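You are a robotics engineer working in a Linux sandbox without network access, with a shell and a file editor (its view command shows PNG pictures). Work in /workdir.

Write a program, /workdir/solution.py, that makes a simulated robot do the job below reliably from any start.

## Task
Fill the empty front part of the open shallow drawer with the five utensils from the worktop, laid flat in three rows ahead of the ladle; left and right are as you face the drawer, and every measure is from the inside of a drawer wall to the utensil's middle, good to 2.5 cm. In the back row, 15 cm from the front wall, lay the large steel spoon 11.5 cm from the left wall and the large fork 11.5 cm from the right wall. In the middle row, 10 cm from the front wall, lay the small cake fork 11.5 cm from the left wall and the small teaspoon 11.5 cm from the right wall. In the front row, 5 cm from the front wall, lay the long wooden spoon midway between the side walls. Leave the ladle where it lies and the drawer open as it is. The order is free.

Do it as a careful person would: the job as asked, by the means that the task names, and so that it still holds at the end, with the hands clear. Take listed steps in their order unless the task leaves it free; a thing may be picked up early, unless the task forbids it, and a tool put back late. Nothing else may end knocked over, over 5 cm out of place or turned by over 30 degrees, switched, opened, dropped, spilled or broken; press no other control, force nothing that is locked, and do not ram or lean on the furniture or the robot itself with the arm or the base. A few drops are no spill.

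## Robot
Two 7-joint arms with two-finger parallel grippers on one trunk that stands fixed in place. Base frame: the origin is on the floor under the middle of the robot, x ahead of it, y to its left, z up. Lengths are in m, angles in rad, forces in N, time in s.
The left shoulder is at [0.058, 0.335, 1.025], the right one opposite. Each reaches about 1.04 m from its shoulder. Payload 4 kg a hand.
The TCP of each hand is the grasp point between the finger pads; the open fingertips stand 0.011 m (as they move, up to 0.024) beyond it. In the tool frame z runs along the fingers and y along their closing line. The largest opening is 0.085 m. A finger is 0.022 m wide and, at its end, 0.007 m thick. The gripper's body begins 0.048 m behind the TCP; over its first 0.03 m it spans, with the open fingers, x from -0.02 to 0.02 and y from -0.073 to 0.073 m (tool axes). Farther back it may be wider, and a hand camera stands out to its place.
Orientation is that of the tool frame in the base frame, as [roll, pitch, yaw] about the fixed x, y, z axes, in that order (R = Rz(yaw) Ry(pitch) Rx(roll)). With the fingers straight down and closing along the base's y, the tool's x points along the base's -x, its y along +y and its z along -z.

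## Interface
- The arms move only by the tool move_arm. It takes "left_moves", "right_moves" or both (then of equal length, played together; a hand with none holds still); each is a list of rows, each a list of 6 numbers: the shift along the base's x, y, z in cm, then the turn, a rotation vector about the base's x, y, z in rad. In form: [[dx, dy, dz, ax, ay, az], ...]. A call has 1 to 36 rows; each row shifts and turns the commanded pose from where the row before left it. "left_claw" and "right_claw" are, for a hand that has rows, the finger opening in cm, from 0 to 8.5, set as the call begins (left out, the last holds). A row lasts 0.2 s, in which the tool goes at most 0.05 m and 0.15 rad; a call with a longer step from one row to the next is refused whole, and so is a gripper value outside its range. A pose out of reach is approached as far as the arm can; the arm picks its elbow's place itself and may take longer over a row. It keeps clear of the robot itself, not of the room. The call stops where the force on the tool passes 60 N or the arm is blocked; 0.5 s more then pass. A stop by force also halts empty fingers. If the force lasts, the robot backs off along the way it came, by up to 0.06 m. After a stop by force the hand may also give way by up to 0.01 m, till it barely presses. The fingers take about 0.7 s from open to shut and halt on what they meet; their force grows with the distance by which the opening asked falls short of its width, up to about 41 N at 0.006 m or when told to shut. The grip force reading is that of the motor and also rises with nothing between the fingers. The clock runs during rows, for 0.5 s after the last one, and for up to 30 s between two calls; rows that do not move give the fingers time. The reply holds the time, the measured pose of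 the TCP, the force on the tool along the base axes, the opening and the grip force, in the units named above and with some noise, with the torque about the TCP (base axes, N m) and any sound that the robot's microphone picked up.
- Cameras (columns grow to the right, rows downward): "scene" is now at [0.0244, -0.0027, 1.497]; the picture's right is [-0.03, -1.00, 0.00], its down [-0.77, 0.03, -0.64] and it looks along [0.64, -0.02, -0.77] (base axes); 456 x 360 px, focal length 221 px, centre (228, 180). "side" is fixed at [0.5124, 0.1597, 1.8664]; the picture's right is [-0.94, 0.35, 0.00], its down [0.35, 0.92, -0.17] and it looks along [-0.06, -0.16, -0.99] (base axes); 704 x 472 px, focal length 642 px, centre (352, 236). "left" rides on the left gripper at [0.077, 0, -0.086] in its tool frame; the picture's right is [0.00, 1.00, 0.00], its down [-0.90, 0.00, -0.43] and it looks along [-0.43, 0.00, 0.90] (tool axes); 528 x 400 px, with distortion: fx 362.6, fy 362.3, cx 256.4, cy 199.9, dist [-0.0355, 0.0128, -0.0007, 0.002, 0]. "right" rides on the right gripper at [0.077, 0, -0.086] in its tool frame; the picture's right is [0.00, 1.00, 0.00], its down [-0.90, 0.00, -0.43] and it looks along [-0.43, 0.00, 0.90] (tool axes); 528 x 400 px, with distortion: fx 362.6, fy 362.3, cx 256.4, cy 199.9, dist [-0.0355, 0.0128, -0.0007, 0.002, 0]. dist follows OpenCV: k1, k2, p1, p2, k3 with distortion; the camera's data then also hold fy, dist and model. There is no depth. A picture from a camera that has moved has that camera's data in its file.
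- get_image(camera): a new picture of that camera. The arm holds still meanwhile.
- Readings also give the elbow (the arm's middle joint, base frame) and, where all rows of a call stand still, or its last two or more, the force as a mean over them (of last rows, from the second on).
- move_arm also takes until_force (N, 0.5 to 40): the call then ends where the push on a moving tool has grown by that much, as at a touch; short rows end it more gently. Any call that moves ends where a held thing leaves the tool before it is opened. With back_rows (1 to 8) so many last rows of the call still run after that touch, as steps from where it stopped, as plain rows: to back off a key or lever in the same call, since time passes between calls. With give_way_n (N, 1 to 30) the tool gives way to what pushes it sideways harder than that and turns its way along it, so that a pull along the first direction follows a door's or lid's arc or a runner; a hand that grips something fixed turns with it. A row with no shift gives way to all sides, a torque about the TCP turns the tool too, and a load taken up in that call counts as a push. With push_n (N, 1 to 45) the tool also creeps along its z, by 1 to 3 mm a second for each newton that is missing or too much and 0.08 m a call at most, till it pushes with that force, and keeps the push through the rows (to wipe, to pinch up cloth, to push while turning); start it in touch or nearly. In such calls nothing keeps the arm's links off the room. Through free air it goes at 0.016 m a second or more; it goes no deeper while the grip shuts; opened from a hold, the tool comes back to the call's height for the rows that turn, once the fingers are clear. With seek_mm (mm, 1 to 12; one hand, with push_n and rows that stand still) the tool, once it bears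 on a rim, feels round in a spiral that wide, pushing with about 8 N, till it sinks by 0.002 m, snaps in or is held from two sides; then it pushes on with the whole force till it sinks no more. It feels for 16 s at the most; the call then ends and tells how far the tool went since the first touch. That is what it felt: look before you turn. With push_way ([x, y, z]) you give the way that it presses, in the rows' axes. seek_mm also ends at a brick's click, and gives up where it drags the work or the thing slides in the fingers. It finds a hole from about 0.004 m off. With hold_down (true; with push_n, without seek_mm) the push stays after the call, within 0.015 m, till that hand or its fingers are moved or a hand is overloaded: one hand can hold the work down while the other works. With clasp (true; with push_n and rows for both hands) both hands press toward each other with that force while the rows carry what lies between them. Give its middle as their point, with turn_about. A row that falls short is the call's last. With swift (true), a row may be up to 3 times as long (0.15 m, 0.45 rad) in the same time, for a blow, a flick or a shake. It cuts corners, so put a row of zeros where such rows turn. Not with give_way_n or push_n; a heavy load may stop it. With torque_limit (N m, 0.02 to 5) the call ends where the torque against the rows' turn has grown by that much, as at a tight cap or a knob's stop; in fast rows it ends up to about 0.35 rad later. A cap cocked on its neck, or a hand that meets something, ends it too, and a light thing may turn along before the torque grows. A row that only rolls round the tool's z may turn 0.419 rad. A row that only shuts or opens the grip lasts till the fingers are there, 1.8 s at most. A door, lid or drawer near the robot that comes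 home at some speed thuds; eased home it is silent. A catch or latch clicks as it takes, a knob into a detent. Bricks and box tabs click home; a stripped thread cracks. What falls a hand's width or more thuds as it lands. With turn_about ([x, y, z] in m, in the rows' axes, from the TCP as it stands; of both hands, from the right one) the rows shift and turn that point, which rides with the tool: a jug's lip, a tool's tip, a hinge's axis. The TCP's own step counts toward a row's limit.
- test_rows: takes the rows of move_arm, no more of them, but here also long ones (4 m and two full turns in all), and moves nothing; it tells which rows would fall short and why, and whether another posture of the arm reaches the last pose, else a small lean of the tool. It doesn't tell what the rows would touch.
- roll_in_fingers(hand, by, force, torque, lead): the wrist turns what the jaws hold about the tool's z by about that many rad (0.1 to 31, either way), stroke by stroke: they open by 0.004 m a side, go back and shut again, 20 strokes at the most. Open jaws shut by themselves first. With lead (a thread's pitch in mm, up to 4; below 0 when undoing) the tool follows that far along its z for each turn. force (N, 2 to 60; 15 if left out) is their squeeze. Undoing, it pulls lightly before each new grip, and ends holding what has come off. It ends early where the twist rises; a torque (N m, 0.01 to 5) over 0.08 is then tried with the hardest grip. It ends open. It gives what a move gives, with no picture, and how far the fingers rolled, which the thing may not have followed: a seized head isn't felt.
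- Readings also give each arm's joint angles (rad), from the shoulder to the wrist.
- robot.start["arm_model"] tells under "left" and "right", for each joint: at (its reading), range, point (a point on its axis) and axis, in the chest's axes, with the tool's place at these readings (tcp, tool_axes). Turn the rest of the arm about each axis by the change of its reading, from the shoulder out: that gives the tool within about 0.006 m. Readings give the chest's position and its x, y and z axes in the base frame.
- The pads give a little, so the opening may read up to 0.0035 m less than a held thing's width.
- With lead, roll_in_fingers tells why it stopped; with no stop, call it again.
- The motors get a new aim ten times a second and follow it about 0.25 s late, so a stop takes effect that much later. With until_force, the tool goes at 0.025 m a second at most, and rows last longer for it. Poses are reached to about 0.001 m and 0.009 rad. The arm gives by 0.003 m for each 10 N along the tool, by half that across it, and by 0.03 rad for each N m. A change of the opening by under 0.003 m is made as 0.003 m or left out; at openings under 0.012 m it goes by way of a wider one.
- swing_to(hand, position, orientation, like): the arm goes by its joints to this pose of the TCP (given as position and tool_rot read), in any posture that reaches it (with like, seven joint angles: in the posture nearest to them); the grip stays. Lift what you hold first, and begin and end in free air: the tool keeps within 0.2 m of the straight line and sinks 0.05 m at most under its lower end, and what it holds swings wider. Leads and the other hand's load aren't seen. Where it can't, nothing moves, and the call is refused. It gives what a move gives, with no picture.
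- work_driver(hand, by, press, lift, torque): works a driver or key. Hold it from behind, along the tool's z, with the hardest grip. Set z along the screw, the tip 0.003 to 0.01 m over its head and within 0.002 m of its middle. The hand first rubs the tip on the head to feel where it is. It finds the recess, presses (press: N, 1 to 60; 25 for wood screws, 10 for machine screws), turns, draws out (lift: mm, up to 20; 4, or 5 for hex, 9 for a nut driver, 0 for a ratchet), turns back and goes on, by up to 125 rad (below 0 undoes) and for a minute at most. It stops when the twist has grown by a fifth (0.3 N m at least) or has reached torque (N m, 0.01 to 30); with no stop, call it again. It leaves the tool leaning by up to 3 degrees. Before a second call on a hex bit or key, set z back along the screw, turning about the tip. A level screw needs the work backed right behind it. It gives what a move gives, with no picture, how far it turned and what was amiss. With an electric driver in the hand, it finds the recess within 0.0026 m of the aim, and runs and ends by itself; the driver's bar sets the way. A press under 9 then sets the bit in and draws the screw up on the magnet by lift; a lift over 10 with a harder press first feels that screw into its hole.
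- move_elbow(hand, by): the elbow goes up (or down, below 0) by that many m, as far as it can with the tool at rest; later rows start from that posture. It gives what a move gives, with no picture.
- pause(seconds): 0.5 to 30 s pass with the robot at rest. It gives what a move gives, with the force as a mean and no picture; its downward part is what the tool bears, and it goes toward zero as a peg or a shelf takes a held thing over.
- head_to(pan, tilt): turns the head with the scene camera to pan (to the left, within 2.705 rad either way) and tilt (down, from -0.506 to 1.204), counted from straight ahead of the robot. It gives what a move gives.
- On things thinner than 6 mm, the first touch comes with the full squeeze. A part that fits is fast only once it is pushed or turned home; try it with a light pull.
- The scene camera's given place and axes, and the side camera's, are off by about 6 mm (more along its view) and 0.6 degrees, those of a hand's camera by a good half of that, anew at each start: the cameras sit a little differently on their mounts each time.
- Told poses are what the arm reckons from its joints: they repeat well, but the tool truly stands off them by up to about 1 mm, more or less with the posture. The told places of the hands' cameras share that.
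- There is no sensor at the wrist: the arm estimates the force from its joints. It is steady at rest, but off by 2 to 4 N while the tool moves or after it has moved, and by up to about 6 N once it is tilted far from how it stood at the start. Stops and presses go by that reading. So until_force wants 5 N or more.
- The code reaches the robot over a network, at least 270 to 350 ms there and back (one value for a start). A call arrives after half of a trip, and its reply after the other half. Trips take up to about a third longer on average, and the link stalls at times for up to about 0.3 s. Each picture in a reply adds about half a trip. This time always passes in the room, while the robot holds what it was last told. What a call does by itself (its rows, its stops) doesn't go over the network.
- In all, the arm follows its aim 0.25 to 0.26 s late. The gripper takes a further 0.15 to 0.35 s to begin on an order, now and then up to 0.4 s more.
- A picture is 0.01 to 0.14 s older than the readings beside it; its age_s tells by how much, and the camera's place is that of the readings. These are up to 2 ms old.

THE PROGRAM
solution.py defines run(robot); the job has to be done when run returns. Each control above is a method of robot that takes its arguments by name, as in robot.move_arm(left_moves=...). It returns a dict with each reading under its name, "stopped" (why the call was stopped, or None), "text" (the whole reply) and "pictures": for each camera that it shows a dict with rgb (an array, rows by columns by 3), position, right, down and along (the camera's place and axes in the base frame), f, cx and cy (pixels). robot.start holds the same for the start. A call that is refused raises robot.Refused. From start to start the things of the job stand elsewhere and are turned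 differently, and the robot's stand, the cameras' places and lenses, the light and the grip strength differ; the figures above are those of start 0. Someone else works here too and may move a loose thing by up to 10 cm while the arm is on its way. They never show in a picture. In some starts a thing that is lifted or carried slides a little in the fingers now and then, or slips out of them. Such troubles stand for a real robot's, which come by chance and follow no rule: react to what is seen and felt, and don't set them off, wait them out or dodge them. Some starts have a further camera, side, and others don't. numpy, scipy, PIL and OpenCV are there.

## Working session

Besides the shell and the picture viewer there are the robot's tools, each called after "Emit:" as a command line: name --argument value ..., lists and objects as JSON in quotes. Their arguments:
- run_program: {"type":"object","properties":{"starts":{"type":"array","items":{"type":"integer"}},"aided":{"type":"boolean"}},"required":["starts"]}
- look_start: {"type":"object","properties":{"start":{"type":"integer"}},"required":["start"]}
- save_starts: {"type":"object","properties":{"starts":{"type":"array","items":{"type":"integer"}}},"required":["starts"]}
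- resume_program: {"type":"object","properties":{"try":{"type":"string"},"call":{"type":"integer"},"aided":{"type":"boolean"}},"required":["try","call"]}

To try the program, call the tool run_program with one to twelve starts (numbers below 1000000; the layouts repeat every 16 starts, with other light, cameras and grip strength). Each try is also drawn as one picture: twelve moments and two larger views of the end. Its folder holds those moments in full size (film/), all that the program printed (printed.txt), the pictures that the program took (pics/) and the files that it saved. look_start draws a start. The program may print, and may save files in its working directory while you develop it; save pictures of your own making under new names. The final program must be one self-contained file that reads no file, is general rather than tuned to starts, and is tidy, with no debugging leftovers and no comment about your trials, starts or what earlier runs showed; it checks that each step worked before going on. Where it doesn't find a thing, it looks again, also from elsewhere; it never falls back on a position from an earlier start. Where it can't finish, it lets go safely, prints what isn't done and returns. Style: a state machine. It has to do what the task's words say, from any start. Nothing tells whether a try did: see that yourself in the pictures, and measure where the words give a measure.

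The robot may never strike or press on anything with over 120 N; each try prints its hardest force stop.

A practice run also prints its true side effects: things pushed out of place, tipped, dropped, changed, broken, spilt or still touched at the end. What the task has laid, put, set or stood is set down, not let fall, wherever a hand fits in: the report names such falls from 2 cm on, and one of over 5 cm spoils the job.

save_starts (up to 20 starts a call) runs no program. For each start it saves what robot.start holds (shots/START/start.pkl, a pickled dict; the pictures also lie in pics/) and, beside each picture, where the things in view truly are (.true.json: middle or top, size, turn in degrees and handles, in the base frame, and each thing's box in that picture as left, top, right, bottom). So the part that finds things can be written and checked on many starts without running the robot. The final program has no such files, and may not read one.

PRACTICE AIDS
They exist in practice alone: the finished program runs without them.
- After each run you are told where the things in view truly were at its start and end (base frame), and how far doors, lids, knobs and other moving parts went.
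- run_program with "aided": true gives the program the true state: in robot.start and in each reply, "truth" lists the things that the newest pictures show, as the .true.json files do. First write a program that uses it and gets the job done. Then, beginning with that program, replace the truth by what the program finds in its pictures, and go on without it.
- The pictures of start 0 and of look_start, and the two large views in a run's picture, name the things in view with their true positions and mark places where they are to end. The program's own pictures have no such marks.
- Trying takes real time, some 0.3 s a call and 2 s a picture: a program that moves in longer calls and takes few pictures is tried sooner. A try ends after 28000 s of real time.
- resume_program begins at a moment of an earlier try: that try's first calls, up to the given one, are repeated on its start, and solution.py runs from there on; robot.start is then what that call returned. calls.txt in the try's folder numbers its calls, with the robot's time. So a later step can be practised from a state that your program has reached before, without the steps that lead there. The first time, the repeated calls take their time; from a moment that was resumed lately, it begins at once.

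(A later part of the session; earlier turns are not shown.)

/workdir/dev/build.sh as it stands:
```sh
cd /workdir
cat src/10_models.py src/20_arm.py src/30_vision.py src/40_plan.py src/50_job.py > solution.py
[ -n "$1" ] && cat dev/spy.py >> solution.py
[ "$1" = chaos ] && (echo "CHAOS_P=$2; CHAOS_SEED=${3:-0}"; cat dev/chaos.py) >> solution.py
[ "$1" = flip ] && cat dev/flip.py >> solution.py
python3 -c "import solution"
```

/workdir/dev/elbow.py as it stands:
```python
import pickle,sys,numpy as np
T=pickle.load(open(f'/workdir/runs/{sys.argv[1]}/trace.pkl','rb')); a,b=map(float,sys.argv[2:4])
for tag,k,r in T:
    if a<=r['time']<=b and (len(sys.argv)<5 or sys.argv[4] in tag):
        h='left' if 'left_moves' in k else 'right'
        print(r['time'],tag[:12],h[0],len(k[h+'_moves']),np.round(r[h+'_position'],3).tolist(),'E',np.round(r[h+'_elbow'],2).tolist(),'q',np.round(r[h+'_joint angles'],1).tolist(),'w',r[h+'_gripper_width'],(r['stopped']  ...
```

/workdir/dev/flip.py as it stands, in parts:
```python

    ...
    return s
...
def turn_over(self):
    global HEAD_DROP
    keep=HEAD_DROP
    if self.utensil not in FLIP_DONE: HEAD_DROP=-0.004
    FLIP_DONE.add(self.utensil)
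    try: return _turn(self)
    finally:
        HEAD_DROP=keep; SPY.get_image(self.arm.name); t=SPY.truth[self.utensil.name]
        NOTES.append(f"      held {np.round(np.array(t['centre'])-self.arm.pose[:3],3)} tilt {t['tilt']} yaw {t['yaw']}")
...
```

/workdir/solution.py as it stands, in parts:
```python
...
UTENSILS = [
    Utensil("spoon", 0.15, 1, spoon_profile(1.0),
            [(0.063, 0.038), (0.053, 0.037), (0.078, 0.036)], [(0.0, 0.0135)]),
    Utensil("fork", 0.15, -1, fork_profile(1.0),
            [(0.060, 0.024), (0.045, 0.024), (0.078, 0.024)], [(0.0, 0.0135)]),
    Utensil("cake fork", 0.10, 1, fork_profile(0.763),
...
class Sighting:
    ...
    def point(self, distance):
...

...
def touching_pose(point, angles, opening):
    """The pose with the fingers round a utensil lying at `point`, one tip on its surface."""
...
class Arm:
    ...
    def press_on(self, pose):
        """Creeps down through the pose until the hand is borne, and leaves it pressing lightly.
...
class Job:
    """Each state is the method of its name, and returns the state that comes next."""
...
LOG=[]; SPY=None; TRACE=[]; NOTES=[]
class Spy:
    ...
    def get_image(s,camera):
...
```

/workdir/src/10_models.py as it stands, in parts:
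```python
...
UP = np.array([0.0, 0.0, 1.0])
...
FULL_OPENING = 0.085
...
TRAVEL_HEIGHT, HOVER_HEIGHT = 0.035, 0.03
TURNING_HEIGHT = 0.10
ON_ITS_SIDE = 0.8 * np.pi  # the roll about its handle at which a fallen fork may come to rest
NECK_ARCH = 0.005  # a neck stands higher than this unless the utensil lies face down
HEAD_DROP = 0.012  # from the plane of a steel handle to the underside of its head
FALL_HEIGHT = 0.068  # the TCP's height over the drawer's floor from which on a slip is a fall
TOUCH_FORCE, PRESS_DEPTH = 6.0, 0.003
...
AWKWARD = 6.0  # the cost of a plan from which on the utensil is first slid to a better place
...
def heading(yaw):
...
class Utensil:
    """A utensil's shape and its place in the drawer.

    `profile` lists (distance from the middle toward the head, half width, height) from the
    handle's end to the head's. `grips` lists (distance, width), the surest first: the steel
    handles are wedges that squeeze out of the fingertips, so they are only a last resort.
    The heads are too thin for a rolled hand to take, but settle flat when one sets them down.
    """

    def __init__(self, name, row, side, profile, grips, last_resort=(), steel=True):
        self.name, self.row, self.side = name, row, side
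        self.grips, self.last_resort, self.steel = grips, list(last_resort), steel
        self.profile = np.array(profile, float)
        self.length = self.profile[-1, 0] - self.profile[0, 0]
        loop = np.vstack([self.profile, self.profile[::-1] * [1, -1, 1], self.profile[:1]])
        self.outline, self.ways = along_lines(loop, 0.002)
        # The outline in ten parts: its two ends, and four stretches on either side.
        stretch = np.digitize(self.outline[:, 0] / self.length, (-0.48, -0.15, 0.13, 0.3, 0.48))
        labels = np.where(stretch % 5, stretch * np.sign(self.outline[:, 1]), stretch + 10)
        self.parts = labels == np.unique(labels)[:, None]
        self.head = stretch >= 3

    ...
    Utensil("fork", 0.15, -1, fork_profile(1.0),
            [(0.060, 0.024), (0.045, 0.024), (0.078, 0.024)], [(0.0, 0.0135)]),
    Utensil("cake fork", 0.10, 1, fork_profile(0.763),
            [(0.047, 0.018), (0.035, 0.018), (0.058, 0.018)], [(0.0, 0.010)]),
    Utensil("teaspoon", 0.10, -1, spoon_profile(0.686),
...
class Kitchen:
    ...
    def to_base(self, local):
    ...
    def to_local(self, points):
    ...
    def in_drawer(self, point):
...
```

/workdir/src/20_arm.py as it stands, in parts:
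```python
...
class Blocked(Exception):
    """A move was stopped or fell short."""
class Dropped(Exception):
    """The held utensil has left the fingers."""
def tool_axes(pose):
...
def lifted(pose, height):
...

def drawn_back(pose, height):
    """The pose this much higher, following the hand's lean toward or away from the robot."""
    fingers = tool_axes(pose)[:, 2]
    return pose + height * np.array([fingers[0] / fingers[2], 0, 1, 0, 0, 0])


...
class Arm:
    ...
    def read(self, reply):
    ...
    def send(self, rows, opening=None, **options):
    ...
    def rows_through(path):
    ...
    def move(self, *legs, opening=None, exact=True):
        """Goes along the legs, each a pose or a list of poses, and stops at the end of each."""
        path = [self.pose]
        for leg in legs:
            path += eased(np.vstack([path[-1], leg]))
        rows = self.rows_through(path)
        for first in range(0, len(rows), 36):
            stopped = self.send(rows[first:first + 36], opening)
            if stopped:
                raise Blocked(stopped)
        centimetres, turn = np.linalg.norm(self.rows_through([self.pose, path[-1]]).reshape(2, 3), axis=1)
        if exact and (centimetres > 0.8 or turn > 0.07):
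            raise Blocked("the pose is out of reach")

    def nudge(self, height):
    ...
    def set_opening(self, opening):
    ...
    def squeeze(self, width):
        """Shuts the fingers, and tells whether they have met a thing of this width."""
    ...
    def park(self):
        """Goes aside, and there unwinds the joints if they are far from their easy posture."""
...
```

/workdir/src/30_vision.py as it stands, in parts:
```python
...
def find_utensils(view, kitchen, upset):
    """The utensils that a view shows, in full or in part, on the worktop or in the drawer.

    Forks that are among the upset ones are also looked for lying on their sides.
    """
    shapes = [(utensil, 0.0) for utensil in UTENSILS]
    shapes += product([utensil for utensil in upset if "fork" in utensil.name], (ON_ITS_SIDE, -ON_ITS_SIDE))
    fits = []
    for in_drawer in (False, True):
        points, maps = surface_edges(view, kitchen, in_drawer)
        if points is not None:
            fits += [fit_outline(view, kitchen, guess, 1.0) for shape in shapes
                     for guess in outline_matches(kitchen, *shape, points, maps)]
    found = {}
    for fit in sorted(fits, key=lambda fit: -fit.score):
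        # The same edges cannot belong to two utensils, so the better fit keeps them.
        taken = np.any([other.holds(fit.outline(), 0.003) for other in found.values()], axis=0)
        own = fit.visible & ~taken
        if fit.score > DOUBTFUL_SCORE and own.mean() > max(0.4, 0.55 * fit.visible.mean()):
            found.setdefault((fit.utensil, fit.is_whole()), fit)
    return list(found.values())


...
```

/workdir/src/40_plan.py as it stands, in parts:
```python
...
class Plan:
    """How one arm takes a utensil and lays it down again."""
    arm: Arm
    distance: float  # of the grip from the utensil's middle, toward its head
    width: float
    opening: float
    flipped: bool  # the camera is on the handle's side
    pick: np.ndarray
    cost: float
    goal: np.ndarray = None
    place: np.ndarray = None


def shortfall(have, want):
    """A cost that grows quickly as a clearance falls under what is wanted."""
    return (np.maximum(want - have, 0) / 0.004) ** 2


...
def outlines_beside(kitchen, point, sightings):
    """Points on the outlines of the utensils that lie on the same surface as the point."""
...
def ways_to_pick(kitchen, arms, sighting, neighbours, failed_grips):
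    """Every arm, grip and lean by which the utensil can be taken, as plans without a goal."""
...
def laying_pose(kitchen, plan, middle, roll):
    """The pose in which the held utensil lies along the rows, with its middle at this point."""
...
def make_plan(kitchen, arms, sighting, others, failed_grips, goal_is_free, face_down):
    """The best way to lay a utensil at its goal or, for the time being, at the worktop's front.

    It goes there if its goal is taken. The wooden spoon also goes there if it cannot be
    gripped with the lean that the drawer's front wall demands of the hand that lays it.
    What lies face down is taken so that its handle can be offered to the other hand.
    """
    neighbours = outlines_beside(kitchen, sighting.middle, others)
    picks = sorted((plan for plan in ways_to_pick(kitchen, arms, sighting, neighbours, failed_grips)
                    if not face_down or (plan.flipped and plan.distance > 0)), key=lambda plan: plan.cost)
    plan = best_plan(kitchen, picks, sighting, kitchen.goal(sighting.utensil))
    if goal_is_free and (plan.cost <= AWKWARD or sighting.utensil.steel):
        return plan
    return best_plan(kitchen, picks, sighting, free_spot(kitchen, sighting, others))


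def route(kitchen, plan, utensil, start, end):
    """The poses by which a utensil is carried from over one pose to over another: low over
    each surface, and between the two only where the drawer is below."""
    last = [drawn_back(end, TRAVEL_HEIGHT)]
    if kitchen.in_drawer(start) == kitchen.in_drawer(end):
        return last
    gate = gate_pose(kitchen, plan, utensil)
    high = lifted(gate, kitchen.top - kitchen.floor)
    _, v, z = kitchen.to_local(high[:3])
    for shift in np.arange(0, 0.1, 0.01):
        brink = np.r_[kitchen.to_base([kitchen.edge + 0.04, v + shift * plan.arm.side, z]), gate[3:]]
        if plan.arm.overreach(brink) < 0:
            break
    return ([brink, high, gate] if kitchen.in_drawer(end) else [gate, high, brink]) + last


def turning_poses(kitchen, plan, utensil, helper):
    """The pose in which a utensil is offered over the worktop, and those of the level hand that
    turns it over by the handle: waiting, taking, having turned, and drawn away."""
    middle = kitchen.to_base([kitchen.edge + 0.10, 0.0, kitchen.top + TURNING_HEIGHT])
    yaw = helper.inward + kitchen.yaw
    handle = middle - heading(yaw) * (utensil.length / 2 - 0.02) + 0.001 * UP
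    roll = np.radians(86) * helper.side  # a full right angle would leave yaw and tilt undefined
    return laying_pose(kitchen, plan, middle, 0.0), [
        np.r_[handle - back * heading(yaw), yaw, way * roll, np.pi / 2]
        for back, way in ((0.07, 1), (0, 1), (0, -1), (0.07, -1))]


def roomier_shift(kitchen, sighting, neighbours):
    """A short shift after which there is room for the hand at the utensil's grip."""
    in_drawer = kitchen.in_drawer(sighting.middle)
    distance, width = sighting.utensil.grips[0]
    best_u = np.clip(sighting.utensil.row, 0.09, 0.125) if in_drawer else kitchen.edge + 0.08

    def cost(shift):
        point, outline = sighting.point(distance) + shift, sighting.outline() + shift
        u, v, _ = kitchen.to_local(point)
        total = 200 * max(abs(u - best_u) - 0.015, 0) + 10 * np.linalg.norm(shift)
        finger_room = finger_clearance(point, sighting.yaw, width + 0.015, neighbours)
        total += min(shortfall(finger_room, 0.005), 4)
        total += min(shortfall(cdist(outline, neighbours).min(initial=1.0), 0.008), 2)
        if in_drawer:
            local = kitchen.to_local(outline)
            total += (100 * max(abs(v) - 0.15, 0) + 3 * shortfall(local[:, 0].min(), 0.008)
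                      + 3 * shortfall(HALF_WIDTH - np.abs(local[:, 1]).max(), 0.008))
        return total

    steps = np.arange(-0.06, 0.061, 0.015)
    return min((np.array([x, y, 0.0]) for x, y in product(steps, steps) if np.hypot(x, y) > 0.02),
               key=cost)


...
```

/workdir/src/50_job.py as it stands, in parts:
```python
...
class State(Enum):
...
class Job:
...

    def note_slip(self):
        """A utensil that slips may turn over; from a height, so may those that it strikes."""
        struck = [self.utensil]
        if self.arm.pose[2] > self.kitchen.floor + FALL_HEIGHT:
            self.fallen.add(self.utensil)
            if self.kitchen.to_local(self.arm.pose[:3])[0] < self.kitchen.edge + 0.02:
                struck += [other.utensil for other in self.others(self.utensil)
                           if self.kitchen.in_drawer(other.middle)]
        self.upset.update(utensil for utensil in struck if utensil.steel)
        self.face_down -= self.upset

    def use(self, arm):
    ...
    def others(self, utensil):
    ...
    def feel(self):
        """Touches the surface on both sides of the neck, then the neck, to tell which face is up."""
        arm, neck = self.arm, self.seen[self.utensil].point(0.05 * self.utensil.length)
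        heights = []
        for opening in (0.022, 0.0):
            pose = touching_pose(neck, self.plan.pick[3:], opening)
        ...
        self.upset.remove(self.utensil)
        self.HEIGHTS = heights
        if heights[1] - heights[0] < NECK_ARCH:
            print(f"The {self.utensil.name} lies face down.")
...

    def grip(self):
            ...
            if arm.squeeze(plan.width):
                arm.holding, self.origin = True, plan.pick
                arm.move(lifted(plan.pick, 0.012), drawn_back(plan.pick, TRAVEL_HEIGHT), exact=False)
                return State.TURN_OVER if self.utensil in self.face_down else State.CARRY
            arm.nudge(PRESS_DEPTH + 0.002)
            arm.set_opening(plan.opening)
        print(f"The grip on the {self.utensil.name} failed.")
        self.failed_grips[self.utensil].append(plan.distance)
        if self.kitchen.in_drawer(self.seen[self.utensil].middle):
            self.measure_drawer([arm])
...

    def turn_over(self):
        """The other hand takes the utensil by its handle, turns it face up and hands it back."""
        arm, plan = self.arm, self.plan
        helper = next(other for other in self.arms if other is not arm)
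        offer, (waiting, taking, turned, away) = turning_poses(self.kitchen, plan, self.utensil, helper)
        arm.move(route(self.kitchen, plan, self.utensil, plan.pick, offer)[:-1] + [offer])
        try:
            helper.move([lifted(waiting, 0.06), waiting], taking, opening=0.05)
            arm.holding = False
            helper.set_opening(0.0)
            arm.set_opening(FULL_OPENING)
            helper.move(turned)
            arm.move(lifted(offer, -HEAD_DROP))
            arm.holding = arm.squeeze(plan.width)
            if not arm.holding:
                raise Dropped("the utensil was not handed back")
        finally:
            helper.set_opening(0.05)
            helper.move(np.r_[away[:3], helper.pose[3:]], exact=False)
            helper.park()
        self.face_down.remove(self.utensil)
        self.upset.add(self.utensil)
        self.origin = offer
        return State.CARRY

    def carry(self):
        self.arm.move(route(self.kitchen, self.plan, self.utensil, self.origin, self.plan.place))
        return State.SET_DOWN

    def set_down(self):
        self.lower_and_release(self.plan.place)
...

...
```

```bash
cd /workdir && cp -r src /tmp/src_v025 && python3 - <<'EOF'
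import re
def sub(path, old, new, count=1):
    s=open(path).read(); assert s.count(old)>=1, (path, old); open(path,'w').write(s.replace(old,new,count))

# models
sub('src/10_models.py','''TURNING_HEIGHT = 0.10
ON_ITS_SIDE = 0.8 * np.pi  # the roll about its handle at which a fallen fork may come to rest
NECK_ARCH = 0.005  # a neck stands higher than this unless the utensil lies face down
HEAD_DROP = 0.012  # from the plane of a steel handle to the underside of its head
''','''TURNING_HEIGHT, TURNING_LEAN = 0.06, np.pi / 4
ON_ITS_SIDE = 0.8 * np.pi  # the roll about its handle at which a fallen fork may come to rest
NECK_ARCH = 0.006  # a steel neck stands higher than this unless the utensil lies face down
HEAD_DROP = 0.014  # from the plane of a steel handle to just under its head
''')
sub('src/10_models.py','''    The heads are too thin for a rolled hand to take, but settle flat when one sets them down.
    """

    def __init__(self, name, row, side, profile, grips, last_resort=(), steel=True):
        self.name, self.row, self.side = name, row, side
        self.grips, self.last_resort, self.steel = grips, list(last_resort), steel
''','''    The heads are too thin for a rolled hand to take, but settle flat when one sets them down.
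    `rolls` lists the turns about its handle at which it can come to rest without lying flat.
    """

    def __init__(self, name, row, side, profile, grips, last_resort=(), rolls=(), steel=True):
        self.name, self.row, self.side = name, row, side
        self.grips, self.last_resort, self.rolls, self.steel = grips, list(last_resort), rolls, steel
''')
sub('src/10_models.py','''(0.078, 0.024)], [(0.0, 0.0135)]),''','''(0.078, 0.024)], [(0.0, 0.0135)], ON_ITS_SIDE),''')
sub('src/10_models.py','''(0.058, 0.018)], [(0.0, 0.010)]),''','''(0.058, 0.018)], [(0.0, 0.010)], ON_ITS_SIDE),''')
sub('src/10_models.py','''ON_ITS_SIDE = 0.8 * np.pi  # the roll about its handle at which a fallen fork may come to rest''','''ON_ITS_SIDE = (0.8 * np.pi, -0.8 * np.pi)  # the rolls at which a fallen fork may come to rest''')
sub('src/30_vision.py','''    Forks that are among the upset ones are also looked for lying on their sides.
''','''    The upset ones are also looked for lying on their sides.
''')
sub('src/30_vision.py','''    shapes += product([utensil for utensil in upset if "fork" in utensil.name], (ON_ITS_SIDE, -ON_ITS_SIDE))
''','''    shapes += [(utensil, roll) for utensil in upset for roll in utensil.rolls]
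''')

# arm
sub('src/20_arm.py','''def drawn_back(pose, height):''','''def advanced(pose, distance):
    """The pose this much farther along the fingers."""
    return pose + np.r_[tool_axes(pose)[:, 2] * distance, 0, 0, 0]


def drawn_back(pose, height):''')
sub('src/20_arm.py','''        centimetres, turn = np.linalg.norm(self.rows_through([self.pose, path[-1]]).reshape(2, 3), axis=1)
        if exact and (centimetres > 0.8 or turn > 0.07):
            raise Blocked("the pose is out of reach")
''','''        centimetres, turn = self.rows_through([self.pose, path[-1]]).reshape(2, 3)
        if exact and (np.linalg.norm(centimetres) > 0.8 or np.linalg.norm(turn) > 0.07):
            raise Blocked("the pose is out of reach")

    def twist(self, angle):
        """Turns the hand about its fingers, clockwise as seen from the wrist."""
        stopped = self.send([np.r_[0, 0, 0, self.axes[:, 2] * angle / 30]] * 30)
        if stopped:
            raise Blocked(stopped)
''')

# plan
sub('src/40_plan.py','''    place: np.ndarray = None

''','''    place: np.ndarray = None

    def offers_handle(self):
        """Whether the handle will stand free toward the other arm."""
        return self.flipped and self.distance > 0

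''')
sub('src/40_plan.py','''    What lies face down is taken so that its handle can be offered to the other hand.
    """
    neighbours = outlines_beside(kitchen, sighting.middle, others)
    picks = sorted((plan for plan in ways_to_pick(kitchen, arms, sighting, neighbours, failed_grips)
                    if not face_down or (plan.flipped and plan.distance > 0)), key=lambda plan: plan.cost)
''','''    What lies face down is taken so as to offer its handle to the other hand, if that can be done.
    """
    neighbours = outlines_beside(kitchen, sighting.middle, others)
    picks = [replace(plan, cost=plan.cost + AWKWARD / 2 * (face_down and not plan.offers_handle()))
             for plan in ways_to_pick(kitchen, arms, sighting, neighbours, failed_grips)]
    picks.sort(key=lambda plan: plan.cost)
''')
sub('src/40_plan.py','''def route(kitchen, plan, utensil, start, end):
    """The poses by which a utensil is carried from over one pose to over another: low over
    each surface, and between the two only where the drawer is below."""
    last = [drawn_back(end, TRAVEL_HEIGHT)]
    if kitchen.in_drawer(start) == kitchen.in_drawer(end):''','''def route(kitchen, plan, utensil, end):
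    """The poses by which a utensil is carried from over its pick to over another pose: low over
    each surface, and between the two only where the drawer is below."""
    last = [drawn_back(end, TRAVEL_HEIGHT)]
    if kitchen.in_drawer(plan.pick) == kitchen.in_drawer(end):''')
s=open('src/40_plan.py').read()
a=s.index('def turning_poses'); b=s.index('def roomier_shift')
s=s[:a]+'''def turning_poses(kitchen, plan, utensil, helper):
    """The poses for turning a utensil over in front of the robot: the one that would lay it on
    the worktop there, the one above it that offers its handle aslant, and the helper's, whose
    fingers follow the handle and close on its two faces."""
    middle = kitchen.to_base([kitchen.edge + 0.10, 0.0, kitchen.top])
    below = laying_pose(kitchen, plan, middle, 0.0)
    offer = lifted(below, TURNING_HEIGHT) + [0, 0, 0, 0, 0, TURNING_LEAN]
    handle = middle + heading(below[3]) * (utensil.length / 2 - 0.01) + 0.001 * UP
    handle = offer[:3] + tool_axes(offer) @ tool_axes(below).T @ (handle - below[:3])
    yaw = helper.inward + kitchen.yaw - np.pi / 2
    return below, offer, np.r_[handle, yaw, np.pi / 2 - TURNING_LEAN, 0]


'''+s[b:]
open('src/40_plan.py','w').write(s)

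# job
s=open('src/50_job.py').read()
a=s.index('    def turn_over'); b=s.index('    def set_down')
s=s[:a]+'''    def turn_over(self):
        """The other hand takes the utensil by its handle, turns it face up and hands it back."""
        arm, plan = self.arm, self.plan
        helper = next(other for other in self.arms if other is not arm)
        below, offer, taking = turning_poses(self.kitchen, plan, self.utensil, helper)
        self.doubt(self.utensil)
        arm.move(route(self.kitchen, plan, self.utensil, below) + [offer])
        try:
            helper.move(advanced(taking, -0.07), taking, opening=0.05)
            helper.set_opening(0.0)
            arm.holding = False
            arm.set_opening(FULL_OPENING)
            helper.twist(-np.pi)
            arm.move(advanced(offer, HEAD_DROP))
            arm.holding = arm.squeeze(plan.width)
            if not arm.holding:
                helper.move(lifted(helper.pose, -TURNING_HEIGHT / 2))
                raise Dropped("the utensil was not handed back")
        finally:
            helper.set_opening(0.03)
            helper.move(advanced(helper.pose, -0.07), exact=False)
            helper.park()
        self.plan = replace(plan, pick=below)
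        return State.CARRY

    def carry(self):
        self.arm.move(route(self.kitchen, self.plan, self.utensil, self.plan.place))
        return State.SET_DOWN

'''+s[b:]
open('src/50_job.py','w').write(s)
sub('src/50_job.py','''    def note_slip(self):
        """A utensil that slips may turn over; from a height, so may those that it strikes."""
        struck = [self.utensil]
        if self.arm.pose[2] > self.kitchen.floor + FALL_HEIGHT:
            self.fallen.add(self.utensil)
            if self.kitchen.to_local(self.arm.pose[:3])[0] < self.kitchen.edge + 0.02:
                struck += [other.utensil for other in self.others(self.utensil)
                           if self.kitchen.in_drawer(other.middle)]
        self.upset.update(utensil for utensil in struck if utensil.steel)
        self.face_down -= self.upset
''','''    def doubt(self, utensil):
        """Notes that it is no longer known which face of a steel utensil is up."""
        if utensil.steel:
            self.upset.add(utensil)
            self.face_down.discard(utensil)

    def note_slip(self):
        """A utensil that slips may turn over; from a height, so may those that it strikes."""
        self.doubt(self.utensil)
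        if self.arm.pose[2] > self.kitchen.floor + FALL_HEIGHT:
            self.fallen.add(self.utensil)
            if self.kitchen.to_local(self.arm.pose[:3])[0] < self.kitchen.edge + 0.02:
                for other in self.others(self.utensil):
                    if self.kitchen.in_drawer(other.middle):
                        self.doubt(other.utensil)
''')
sub('src/50_job.py','''        self.HEIGHTS = heights
''','''        self.HEIGHTS = heights  #DEV
''')
sub('src/50_job.py','''                arm.holding, self.origin = True, plan.pick
''','''                arm.holding = True
''')
sub('src/50_job.py','''                return State.TURN_OVER if self.utensil in self.face_down else State.CARRY
''','''                turning = self.utensil in self.face_down and plan.offers_handle()
                return State.TURN_OVER if turning else State.CARRY
''')
sub('src/50_job.py','''        print(f"The grip on the {self.utensil.name} failed.")
''','''        print(f"The grip on the {self.utensil.name} failed.")
        self.doubt(self.utensil)
''')
sub('dev/flip.py','HEAD_DROP=-0.004','HEAD_DROP=0.0')
sub('dev/build.sh','src/50_job.py > solution.py','src/50_job.py > solution.py\n[ -z "$1" ] && sed -i "/#DEV$/d" solution.py')
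EOF
sh dev/build.sh flip; grep -n "doubt\|face_down" solution.py | head -40
```

```text
916:def make_plan(kitchen, arms, sighting, others, failed_grips, goal_is_free, face_down):
924:    picks = [replace(plan, cost=plan.cost + AWKWARD / 2 * (face_down and not plan.offers_handle()))
1052:        self.face_down = set()
1075:    def doubt(self, utensil):
1079:            self.face_down.discard(utensil)
1083:        self.doubt(self.utensil)
1089:                        self.doubt(other.utensil)
1119:        expected, and returns them. A doubtful sighting does not overrule a better one."""
1177:        return (utensil in self.seen and utensil not in self.fallen | self.upset | self.face_down
1191:                              utensil in self.face_down)
1320:            self.face_down.add(self.utensil)
1334:                turning = self.utensil in self.face_down and plan.offers_handle()
1339:        self.doubt(self.utensil)
1350:        self.doubt(self.utensil)
1513:    if self.utensil and self.utensil.steel and self.utensil not in FLIP_DONE and self.utensil not in self.upset: self.face_down.add(self.utensil)
```

Emit:
run_program --starts '[202,203,208]' --aided true

```text
start 202: the program ran to its end; ended at 1328 s after 562 calls; force stops 0; side effects: teaspoon tipped; picture: runs/026_start202/film.png
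truly, at the start (base frame, m): spoon middle [0.587, 0.12, 0.905], turned -90.0 degrees; pan unit drawer top [0.543, 0.001, 0.764], turned -90.0 degrees; fork middle [0.673, 0.094, 0.905], turned -90.0 degrees; cake fork middle [0.602, -0.164, 0.905], turned -90.0 degrees; teaspoon middle [0.671, -0.176, 0.905], turned -90.0 degrees; wooden spoon middle [0.748, -0.053, 0.908], turned -90.0 degrees; dishwasher power button middle [0.544, -0.303, 0.818], slid to -0.0 (shut 0.0, open 0.004); utensil drawer middle [0.5, 0.001, 0.784], slid to 0.26 (shut 0.0, open 0.384); dishwasher dial middle [0.535, -0.402, 0.818], turned to 0.0 degrees (shut 0.0, open 120.0)
truly, at the end (base frame, m): spoon middle [0.462, 0.114, 0.768], turned -90.0 degrees; pan unit drawer top [0.547, 0.001, 0.764], turned -90.0 degrees; fork middle [0.459, -0.107, 0.768], turned -90.0 degrees; cake fork middle [0.41, 0.112, 0.768], turned -90.0 degrees; teaspoon middle [0.412, -0.11, 0.768], turned -90.0 degrees; wooden spoon middle [0.363, 0.004, 0.772], turned -90.0 degrees; cooker oven dial middle [0.172, 0.582, 0.842], turned to 0.0 degrees (shut 0.0, open 260.0); dishwasher dial middle [0.535, -0.402, 0.818], turned to 0.0 degrees (shut 0.0, open 120.0)
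truly, parts that move: dishwasher power button slides from 0 (shut) to 4 (open) mm: -0 at the start, -0 to -0 on the way, -0 at the end; utensil drawer slides from 0 (shut) to 384 (open) mm: 260 at the start, 256.4 to 260 on the way, 256.4 at the end; dishwasher dial turns from 0 (shut) to 120 (open) degrees: 0 at the start, 0 to 0 on the way, 0 at the end; cooker oven dial turns from 0 (shut) to 260 (open) degrees: 0 at the start, 0 to 0 on the way, 0 at the end; foil drawer slides from 0 (shut) to 384 (open) mm: 0 at the start, 0 to 0 on the way, 0 at the end; kettle lid turns from 0 (shut) to 82 (open) degrees: -0 at the start, -0 to -0 on the way, -0 at the end
TURN_OVER: stopped in row 2 (right hand): the held thing left the tool; the commanded pose is now the measured one
The cake fork is not where it was seen.
TURN_OVER: stopped in row 2 (right hand): the held thing left the tool; the commanded pose is now the measured one
All five utensils are laid.

start 203: the program ran to its end; ended at 642 s after 315 calls; force stops 0; side effects: teaspoon tipped; picture: runs/026_start203/film.png
truly, at the start (base frame, m): spoon middle [0.533, 0.105, 0.905], turned -90.0 degrees; pan unit drawer top [0.493, 0.002, 0.764], turned -90.0 degrees; fork middle [0.634, 0.12, 0.905], turned -90.0 degrees; cake fork middle [0.55, -0.12, 0.905], turned -90.0 degrees; teaspoon middle [0.63, -0.12, 0.905], turned -90.0 degrees; wooden spoon middle [0.684, -0.072, 0.908], turned -90.0 degrees; dishwasher power button middle [0.494, -0.303, 0.818], slid to -0.0 (shut 0.0, open 0.004); ladle middle [0.493, 0.037, 0.801], turned -90.0 degrees; utensil drawer middle [0.45, 0.002, 0.784], slid to 0.26 (shut 0.0, open 0.384); dishwasher dial middle [0.485, -0.402, 0.818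], turned to 0.0 degrees (shut 0.0, open 120.0)
truly, at the end (base frame, m): spoon middle [0.416, 0.113, 0.768], turned -89.0 degrees; pan unit drawer top [0.502, 0.002, 0.764], turned -90.0 degrees; fork middle [0.409, -0.108, 0.768], turned -89.0 degrees; cake fork middle [0.36, 0.109, 0.768], turned -91.0 degrees; teaspoon middle [0.367, -0.113, 0.768], turned -90.0 degrees; wooden spoon middle [0.318, 0.002, 0.772], turned -90.0 degrees; cooker oven dial middle [0.122, 0.582, 0.842], turned to -0.0 degrees (shut 0.0, open 260.0); dishwasher dial middle [0.485, -0.402, 0.818], turned to 0.0 degrees (shut 0.0, open 120.0); dishwasher power button middle [0.494, -0.303, 0.818], slid to -0.0 (shut 0.0, open 0.004)
truly, parts that move: dishwasher power button slides from 0 (shut) to 4 (open) mm: -0 at the start, -0 to -0 on the way, -0 at the end; utensil drawer slides from 0 (shut) to 384 (open) mm: 260 at the start, 251.1 to 260 on the way, 251.1 at the end; dishwasher dial turns from 0 (shut) to 120 (open) degrees: 0 at the start, 0 to 0 on the way, 0 at the end; cooker oven dial turns from 0 (shut) to 260 (open) degrees: -0 at the start, -0 to -0 on the way, -0 at the end; cooker front right knob turns from 180 (shut) to 0 (open) degrees: 180 at the start, 180 to 180 on the way, 180 at the end; foil drawer slides from 0 (shut) to 384 (open) mm: 0 at the start, 0 to 0 on the way, 0 at the end
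TURN_OVER: stopped in row 2 (right hand): the held thing left the tool; the commanded pose is now the measured one
TURN_OVER: stopped in row 2 (right hand): the held thing left the tool; the commanded pose is now the measured one
The grip on the fork failed.
All five utensils are laid.

start 208: the program ran to its end; ended at 1128 s after 511 calls; force stops 0; side effects: none; picture: runs/026_start208/film.png
truly, at the start (base frame, m): spoon middle [0.549, 0.116, 0.905], turned -90.0 degrees; pan unit drawer top [0.493, 0.002, 0.764], turned -90.0 degrees; fork middle [0.643, 0.142, 0.905], turned -90.0 degrees; cake fork middle [0.559, -0.132, 0.905], turned -90.0 degrees; teaspoon middle [0.63, -0.12, 0.905], turned -90.0 degrees; wooden spoon middle [0.71, 0.0, 0.908], turned -90.0 degrees; dishwasher power button middle [0.494, -0.303, 0.818], slid to -0.0 (shut 0.0, open 0.004); dishwasher dial middle [0.485, -0.402, 0.818], turned to 0.0 degrees (shut 0.0, open 120.0); utensil drawer middle [0.45, 0.002, 0.784], slid to 0.26 (shut 0.0, open 0.384)
truly, at the end (base frame, m): spoon middle [0.406, 0.117, 0.768], turned -92.0 degrees; pan unit drawer top [0.492, 0.002, 0.764], turned -90.0 degrees; fork middle [0.401, -0.114, 0.768], turned -90.0 degrees; cake fork middle [0.351, 0.112, 0.768], turned -90.0 degrees; teaspoon middle [0.355, -0.113, 0.769], turned -89.0 degrees; wooden spoon middle [0.307, 0.002, 0.772], turned -90.0 degrees; cooker oven dial middle [0.122, 0.582, 0.842], turned to -0.0 degrees (shut 0.0, open 260.0); dishwasher dial middle [0.485, -0.402, 0.818], turned to 0.0 degrees (shut 0.0, open 120.0)
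truly, parts that move: dishwasher power button slides from 0 (shut) to 4 (open) mm: -0 at the start, -0 to -0 on the way, -0 at the end; dishwasher dial turns from 0 (shut) to 120 (open) degrees: 0 at the start, 0 to 0 on the way, 0 at the end; utensil drawer slides from 0 (shut) to 384 (open) mm: 260 at the start, 246.8 to 260.9 on the way, 260.9 at the end; cooker oven dial turns from 0 (shut) to 260 (open) degrees: -0 at the start, -0 to -0 on the way, -0 at the end; foil drawer slides from 0 (shut) to 384 (open) mm: 0 at the start, 0 to 0 on the way, 0 at the end; kettle lid turns from 0 (shut) to 82 (open) degrees: -0 at the start, -0 to -0 on the way, -0 at the end
SET_DOWN: the utensil slipped out of the fingers
CARRY: the utensil slipped out of the fingers
CARRY: the utensil slipped out of the fingers
TURN_OVER: the utensil was not handed back
All five utensils are laid.
```

```bash
cd /workdir && python3 dev/summ.py 026; for s in 202 203 208; do echo == $s; grep -n "turn_over\|held\|feel\|stop\|reset" runs/026_start$s/notes.txt | cut -c1-130; done
```

```text
026_start202 slip TURN 0.0000 R spoo? S spoo(334,18,-86) t177 FEEL spoo[1.4,9.4] t177 ok spoo ok fork SLIDE TURN 0.0241 ok fork SLIDE FEEL fork[1.5,9.4] t177 ok fork? S fork(150,-109,-90) t177 nearNone S cake(241,-83,-89) S spoo(152,111,-90) t177 S fork(152,-106,-92) t177 S cake? S cake? S cake(241,-85,-89) TURN 0.0179 ok cake FEEL cake[1.3,9.,] t176 slip TURN 0.0000 R teas? S teas(321,22,-90) t175 FEEL teas[1.6,9.5] t175 S teas(318,22,-90) t175 S teas(319,24,-91) t175 S teas(318,21,-91) t175 S teas(318,22,-91) t175 S teas? S teas(320,23,-91) t175 ok teas ok wood ok wood
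026_start203 slip TURN 0.0000 R spoo? S spoo(315,19,-84) t177 FEEL spoo[-1.1,,6.9] t177 ok spoo TURN 0.0240 ok fork SLIDE FEEL fork[-1.,,,6.7] t177 ok fork TURN 0.0185 ok cake FEEL cake[0.2,7.7] t176 slip TURN 0.0000 R teas? S teas(306,20,-85) t175 FEEL teas[-1.1,,6.9] t175 ok teas FEEL fork[-0.9,,6.8] t177 ok wood ok wood
026_start208 TURN 0.0380 ok spoo SLIDE FEEL spoo[-2.,,,5.9] t177 slip ok spoo TURN 0.0239 slip R fork(147,-115,-87) t177 S fork(147,-117,-87) t177 SLIDE S fork(132,-87,-87) t177 S fork(133,-111,92) t177 S fork(132,-84,-87) t177 FEEL fork[-1.7,,5.9] t177 slip R fork(130,-91,-87) t177 S fork(130,-92,-86) t177 S fork(131,-92,-87) t177 S fork(130,-89,-86) t177 S fork? FEEL fork[-1.8,,5.8] t177 slip R fork(131,-114,-101) t177 FEEL fork[-1.7,,5.9] t177 ok fork? S fork(149,-115,-89) t177 TURN 0.0184 ok cake FEEL cake[-2.3,,5.4] t176 TURN 0.0000 R teas(295,14,-95) S teas? RESET FEEL teas[-1.8,,7.4] t0 ok teas S fork(144,-144,90) t177 S fork(143,-115,-91) t177 ok wood ok wood
== 202
12:   stop 87.4 stopped in row 2 (right hand): the held thing left the tool; the commanded pose is now the
13:  96.9 turn_over:spoon w=0.0000
14:      held [ 0.01   0.082 -0.078] tilt 177 yaw -86.0
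26: 135.4 feel:spoon h=[1.4 9.4] t177
52: 296.2 turn_over:fork w=0.0241
53:      held [-0.     0.059  0.026] tilt 137 yaw -90.0
66: 363.8 feel:fork h=[1.5 9.4] t177
155: 822.6 turn_over:cake fork w=0.0179
156:      held [-0.     0.039  0.007] tilt 138 yaw -90.0
164: 868.5 feel:cake fork h=[1.3 9. ] t176
171:   stop 919.8 stopped in row 2 (right hand): the held thing left the tool; the commanded pose is now the
172: 929.1 turn_over:teaspoon w=0.0000
173:      held [-0.001  0.068 -0.08 ] tilt 175 yaw -90.0
184: 977.3 feel:teaspoon h=[1.6 9.5] t175
== 203
12:   stop 84.7 stopped in row 2 (right hand): the held thing left the tool; the commanded pose is now the
13:  94.0 turn_over:spoon w=0.0000
14:      held [-0.009  0.084 -0.081] tilt 177 yaw -84.0
23: 122.0 feel:spoon h=[-1.1  6.9] t177
36: 204.6 turn_over:fork w=0.0240
37:      held [0.    0.061 0.026] tilt 137 yaw -89.0
50: 270.9 feel:fork h=[-1.   6.7] t177
63: 349.5 turn_over:cake fork w=0.0185
64:      held [0.    0.048 0.013] tilt 138 yaw -90.0
72: 394.2 feel:cake fork h=[0.2 7.7] t176
79:   stop 445.4 stopped in row 2 (right hand): the held thing left the tool; the commanded pose is now the
80: 454.9 turn_over:teaspoon w=0.0000
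81:      held [-0.011  0.066 -0.081] tilt 175 yaw -85.0
90: 481.7 feel:teaspoon h=[-1.1  6.9] t175
108: 557.0 feel:fork h=[-0.9  6.8] t177
== 208
15: 122.1 turn_over:spoon w=0.0380
16:      held [-0.001  0.056  0.026] tilt 138 yaw -89.0
29: 194.4 feel:spoon h=[-2.   5.9] t177
33:   stop 209.5 stopped in row 1 (left hand): the held thing left the tool; the commanded pose is now the 
43: 280.2 turn_over:fork w=0.0239
44:      held [0.    0.051 0.015] tilt 137 yaw -91.0
46:   stop 287.4 stopped in row 4 (right hand): the held thing left the tool; the commanded pose is now the
77: 373.6 feel:fork h=[-1.7  5.9] t177
82:   stop 390.9 stopped in row 1 (right hand): the held thing left the tool; the commanded pose is now the
125: 573.8 feel:fork h=[-1.8  5.8] t177
130:   stop 592.8 stopped in row 3 (right hand): the held thing left the tool; the commanded pose is now the
138: 618.7 feel:fork h=[-1.7  5.9] t177
154: 708.5 turn_over:cake fork w=0.0184
155:      held [-0.     0.046  0.015] tilt 137 yaw -91.0
163: 754.2 feel:cake fork h=[-2.3  5.4] t176
170: 814.0 turn_over:teaspoon w=0.0000
171:      held [-0.007  0.057 -0.081] tilt 0 yaw -100.0
197: 970.5 reset_drawer:teaspoon [0.2562, 0.0022, -0.0011, 0.7661, 0.9021, 0.2229]
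201: 991.2 feel:teaspoon h=[-1.8  7.4] t0
```

```bash
cd /workdir && python3 dev/elbow.py 026_start203 0 260 turn
```

```text
63.5 turn_over:sp r 13 [0.581, -0.064, 0.984] E [0.34, -0.46, 1.3] q [-0.4, 0.9, -1.0, 1.4, -0.1, 0.9, 1.4] w 0.0375 
70.4 turn_over:sp l 30 [0.582, 0.056, 1.073] E [0.31, 0.42, 1.35] q [-0.3, 0.7, -0.8, 1.3, -0.3, 1.1, 3.0] w 0.0505 
72.2 turn_over:sp l 1 [0.582, 0.056, 1.073] E [0.31, 0.42, 1.35] q [-0.3, 0.7, -0.8, 1.3, -0.3, 1.1, 3.0] w 0.0045 
73.9 turn_over:sp r 1 [0.581, -0.063, 0.983] E [0.35, -0.46, 1.3] q [-0.4, 0.9, -1.0, 1.4, -0.1, 0.9, 1.4] w 0.0853 
80.7 turn_over:sp l 30 [0.582, 0.056, 1.073] E [0.29, 0.33, 1.38] q [0.0, 0.6, -0.2, 1.3, -0.7, 1.2, 0.1] w 0.0045 
81.7 turn_over:sp r 1 [0.581, -0.063, 0.983] E [0.35, -0.46, 1.3] q [-0.4, 0.9, -1.0, 1.4, -0.1, 0.9, 1.4] w 0.0853 
83.6 turn_over:sp r 1 [0.581, -0.064, 0.985] E [0.34, -0.46, 1.3] q [-0.4, 0.9, -1.0, 1.4, -0.1, 0.9, 1.4] w 0.0 
84.7 turn_over:sp l 2 [0.582, 0.055, 1.043] E [0.3, 0.33, 1.37] q [0.0, 0.6, -0.2, 1.4, -0.8, 1.2, 0.2] w 0.0045 stopped in row 2 (
86.3 turn_over:sp l 1 [0.582, 0.055, 1.044] E [0.29, 0.34, 1.37] q [0.0, 0.6, -0.2, 1.4, -0.8, 1.2, 0.2] w 0.03 
87.8 turn_over:sp l 3 [0.582, 0.106, 1.093] E [0.28, 0.35, 1.39] q [-0.1, 0.5, -0.2, 1.3, -0.7, 1.4, 0.1] w 0.03 
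94.0 turn_over:sp l 27 [0.299, 0.5, 1.119] E [0.04, 0.32, 1.45] q [-0.6, -0.0, -0.0, 1.7, 0.0, 1.5, 2.2] w 0.0853 
175.0 turn_over:fo r 14 [0.581, -0.063, 0.986] E [0.35, -0.5, 1.27] q [-0.5, 1.0, -1.1, 1.5, -0.1, 0.8, 1.4] w 0.024 
181.9 turn_over:fo l 30 [0.582, 0.058, 1.073] E [0.3, 0.4, 1.36] q [-0.3, 0.7, -0.7, 1.3, -0.4, 1.1, 3.0] w 0.0505 
183.7 turn_over:fo l 1 [0.582, 0.058, 1.074] E [0.3, 0.4, 1.36] q [-0.3, 0.7, -0.7, 1.3, -0.4, 1.1, 3.0] w 0.0045 
185.5 turn_over:fo r 1 [0.581, -0.062, 0.986] E [0.35, -0.5, 1.27] q [-0.5, 1.0, -1.1, 1.5, -0.1, 0.8, 1.4] w 0.0853 
192.5 turn_over:fo l 30 [0.582, 0.058, 1.074] E [0.28, 0.32, 1.38] q [0.1, 0.6, -0.1, 1.3, -0.8, 1.3, 0.1] w 0.0045 
193.5 turn_over:fo r 1 [0.581, -0.064, 0.986] E [0.35, -0.51, 1.27] q [-0.5, 1.0, -1.1, 1.5, -0.1, 0.8, 1.4] w 0.0853 
195.3 turn_over:fo r 1 [0.581, -0.064, 0.986] E [0.35, -0.51, 1.27] q [-0.5, 1.0, -1.1, 1.5, -0.1, 0.8, 1.4] w 0.024 
197.0 turn_over:fo l 1 [0.582, 0.058, 1.074] E [0.28, 0.32, 1.38] q [0.1, 0.6, -0.1, 1.3, -0.8, 1.3, 0.1] w 0.03 
198.4 turn_over:fo l 3 [0.582, 0.108, 1.123] E [0.27, 0.34, 1.39] q [-0.0, 0.5, -0.1, 1.2, -0.8, 1.4, 0.1] w 0.03 
204.6 turn_over:fo l 27 [0.299, 0.5, 1.12] E [0.04, 0.32, 1.45] q [-0.5, -0.1, 0.1, 1.7, 0.0, 1.5, 2.2] w 0.0853 
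```

```bash
cd /workdir && cat > dev/scan.py <<'EOF'

# ======== practice only: touch profiles, face up and face down, and side pictures
SCANNED={}
_choose0=Job.choose
def choose(self):
    s=_choose0(self)
    u=self.utensil
    if u and u.steel and u not in SCANNED: SCANNED[u]=0; self.upset.add(u)
    return s
Job.choose=choose
def feel(self):
    arm,u=self.arm,self.utensil; S=self.seen[u]; out=[]
    for share,opening in [(0.05,0.022)]+[(k,0.0) for k in (-0.42,-0.3,-0.15,0.05,0.15,0.25,0.33,0.42)]:
        pose=touching_pose(S.point(share*u.length),self.plan.pick[3:],opening)
        arm.move(drawn_back(pose,0.025),opening=opening)
        arm.press_on(pose); out.append(arm.pose[2]-pose[2]); arm.move(drawn_back(pose,0.025))
    NOTES.append(f"      scan {u.name} t{SPY.truth[u.name]['tilt']} {np.round((np.array(out[1:])-out[0])*1000,1).tolist()}")
    self.upset.discard(u); SCANNED[u]+=1
    if SCANNED[u]==1: self.face_down.add(u)
    return State.APPROACH
Job.feel=feel
_twist=Arm.twist
def twist(self,a):
    SPY.get_image(self.name); NOTES.append(f'      side pic {len(LOG)-1} {JOB.utensil.name} w={self.opening}')
    _twist(self,a)
    other=next(x for x in JOB.arms if x is not self); SPY.get_image(other.name)
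Arm.twist=twist
HEAD_DROP=0.004
for _u in UTENSILS: _u.rolls=()
del UTENSILS[4]
EOF
sh dev/build.sh spy; cat dev/scan.py >> solution.py; python3 -c "import solution"; grep -n "pic" runs/026_start202/notes.txt | sed -n 20,60p | cut -c1-200
```

```text
43:      pic 22: fork(153,-111,-91) 0.70 e3
46:      pic 23: ~spoo(153,112,-91) 0.87 e5 t177; fork(125,-83,-92) 0.72 e3
48:      pic 24: fork(125,-83,-92) 0.67 e3; spoo(136,-21,77) 0.39 e323 t177
51: 260.5 grip:fork right s=0.06 open=0.042 w=0.0241 pick=[88.  0.  0.] place=[90. -8.  0.] cost=-0.3 dz=31
56:      pic 27: fork(152,-111,-90) 0.38 e2 t177
58:      pic 28: fork(152,-111,-92) 0.46 e5 t177
61:      pic 29: ~spoo(153,112,-91) 0.86 e5 t177; fork(122,-82,-91) 0.45 e4 t177; ~fork(226,-17,92) 0.31 e276 t177 side
63:      pic 30: fork(122,-82,-92) 0.39 e4 t177
67:      pic 32: fork(122,-82,-91) 0.43 e4 t177
70: 380.5 grip:fork right s=0.06 open=0.042 w=0.0237 pick=[88.  0.  0.] place=[90. -8.  0.] cost=-0.3 dz=30
73:      pic 34: ~fork(149,-161,87) 0.37 e243 t177
75:      pic 35: ~wood(154,-144,-89) 0.51 e301
76:      pic 36: ~wood(151,-143,-91) 0.44 e303
77:      pic 37: spoo(154,112,-91) 0.88 e4 t177; fork(150,-109,-90) 0.51 e1 t177
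79:      pic 38: cake(294,-165,-91) 0.64 e3; ~wood(443,-55,-91) 0.58 e7; teas(364,-177,-90) 0.55 e2; fork(153,-108,-92) 0.49 e6 t177
82:      pic 40: ~wood(443,-55,-91) 0.61 e7; teas(364,-176,-90) 0.58 e2; fork(154,-107,-92) 0.45 e7 t177; cake(241,-83,-89) 0.43 e4
84:      pic 41: ~wood(443,-55,-91) 0.71 e6; teas(363,-177,-90) 0.59 e2; cake(241,-83,-89) 0.48 e4; spoo(154,-107,-91) 0.48 e220 t177
86:      pic 42: ~wood(151,-137,-91) 0.46 e301; cake(241,-86,-89) 0.44 e3
88:      pic 43: ~wood(153,-141,-89) 0.49 e300; ~cake(242,-85,-89) 0.41 e5
89:      pic 44: ~spoo(155,112,-91) 0.89 e4 t177; fork(150,-134,86) 0.46 e216 t177
90:      pic 45: spoo(152,111,-90) 0.76 e1 t177
92:      pic 46: ~cake(241,-85,-89) 0.47 e4; fork(152,-107,-92) 0.41 e6 t177
94:      pic 47: ~wood(152,-137,-91) 0.49 e301; ~cake(242,-84,-89) 0.42 e5
95:      pic 48: ~spoo(155,112,-90) 0.88 e3 t177; ~wood(150,-137,-91) 0.46 e302
96:      pic 49: ~wood(442,-55,-91) 0.87 e5; teas(363,-178,-90) 0.53 e1; fork(152,-106,-92) 0.47 e6 t177
98:      pic 50: ~spoo(158,113,-92) 0.79 e8 t177; ~wood(442,18,90) 0.65 e373; spoo(153,-110,-91) 0.38 e223 t177
100:      pic 51: ~wood(442,-55,-91) 0.87 e6; teas(363,-177,-90) 0.46 e1; fork(153,-106,-92) 0.42 e7 t177
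101:      pic 52: ~spoo(155,112,-91) 0.87 e4 t177; ~wood(151,-138,-91) 0.44 e301
102:      pic 53: ~wood(154,-138,-89) 0.47 e300; ~cake(242,-85,-90) 0.45 e6; ~fork(230,-142,89) 0.30 e237 t177
103:      pic 54: ~spoo(157,114,-91) 0.85 e7 t177; ~wood(442,5,90) 0.64 e359; fork(153,-110,-91) 0.38 e5 t177; cake(240,-83,-89) 0.38 e3
104:      pic 55: ~wood(440,-56,-91) 0.73 e5; spoo(156,115,-91) 0.61 e6 t177; cake(239,-82,-89) 0.34 e3
105:      pic 56: ~wood(153,-131,-93) 0.55 e303; teas(364,-178,-90) 0.53 e3
106:      pic 57: wood(442,-55,-91) 0.88 e5; teas(363,-177,-91) 0.55 e2; ~teas(161,-74,94) 0.43 e312; ~wood(155,-112,91) 0.42 e455
107:      pic 58: spoo(152,111,-90) 0.65 e2 t177
108:      pic 59: ~wood(440,-58,-90) 0.79 e4; ~spoo(154,110,-91) 0.60 e3 t177; ~fork(152,-110,-90) 0.38 e3 t177
109:      pic 60: ~spoo(155,-130,-89) 0.57 e242 t177; ~wood(443,-58,-90) 0.49 e6; teas(361,-176,-93) 0.35 e4
110:      pic 61: spoo(154,110,-91) 0.53 e3 t177; ~teas(447,28,98) 0.40 e345
111:      pic 62: 
112:      pic 63: spoo(153,111,-90) 0.59 e2 t177; ~teas(446,29,96) 0.39 e345
113:      pic 64: 
114:      pic 65: ~wood(155,149,-92) 0.76 e353
```

Emit:
run_program --starts '[203]' --aided true

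```text
start 203: the program ran to its end; ended at 1206 s after 654 calls; force stops 0; side effects: teaspoon tipped; picture: runs/027_start203/film.png
truly, at the start (base frame, m): spoon middle [0.533, 0.105, 0.905], turned -90.0 degrees; pan unit drawer top [0.493, 0.002, 0.764], turned -90.0 degrees; fork middle [0.634, 0.12, 0.905], turned -90.0 degrees; cake fork middle [0.55, -0.12, 0.905], turned -90.0 degrees; teaspoon middle [0.63, -0.12, 0.905], turned -90.0 degrees; wooden spoon middle [0.684, -0.072, 0.908], turned -90.0 degrees; dishwasher power button middle [0.494, -0.303, 0.818], slid to -0.0 (shut 0.0, open 0.004); ladle middle [0.493, 0.037, 0.801], turned -90.0 degrees; utensil drawer middle [0.45, 0.002, 0.784], slid to 0.26 (shut 0.0, open 0.384); dishwasher dial middle [0.485, -0.402, 0.818], turned to 0.0 degrees (shut 0.0, open 120.0)
truly, at the end (base frame, m): spoon middle [0.409, 0.114, 0.768], turned -89.0 degrees; pan unit drawer top [0.497, 0.002, 0.764], turned -90.0 degrees; fork middle [0.41, -0.112, 0.768], turned -91.0 degrees; cake fork middle [0.361, 0.113, 0.768], turned -93.0 degrees; teaspoon middle [0.36, -0.114, 0.768], turned -90.0 degrees; wooden spoon middle [0.687, -0.072, 0.908], turned -89.0 degrees; cooker oven dial middle [0.122, 0.582, 0.842], turned to -0.0 degrees (shut 0.0, open 260.0); dishwasher dial middle [0.485, -0.402, 0.818], turned to 0.0 degrees (shut 0.0, open 120.0); dishwasher power button middle [0.494, -0.303, 0.818], slid to -0.0 (shut 0.0, open 0.004)
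truly, parts that move: dishwasher power button slides from 0 (shut) to 4 (open) mm: -0 at the start, -0 to -0 on the way, -0 at the end; utensil drawer slides from 0 (shut) to 384 (open) mm: 260 at the start, 256.1 to 260 on the way, 256.1 at the end; dishwasher dial turns from 0 (shut) to 120 (open) degrees: 0 at the start, 0 to 0 on the way, 0 at the end; cooker oven dial turns from 0 (shut) to 260 (open) degrees: -0 at the start, -0 to -0 on the way, -0 at the end; cooker front right knob turns from 180 (shut) to 0 (open) degrees: 180 at the start, 180 to 180 on the way, 180 at the end; foil drawer slides from 0 (shut) to 384 (open) mm: 0 at the start, 0 to 0 on the way, 0 at the end; kettle lid turns from 0 (shut) to 82 (open) degrees: -0 at the start, -0 to -0 on the way, -0 at the end
The cake fork is not where it was seen.
The cake fork is not where it was seen.
The cake fork is not where it was seen.
All five utensils are laid.
```

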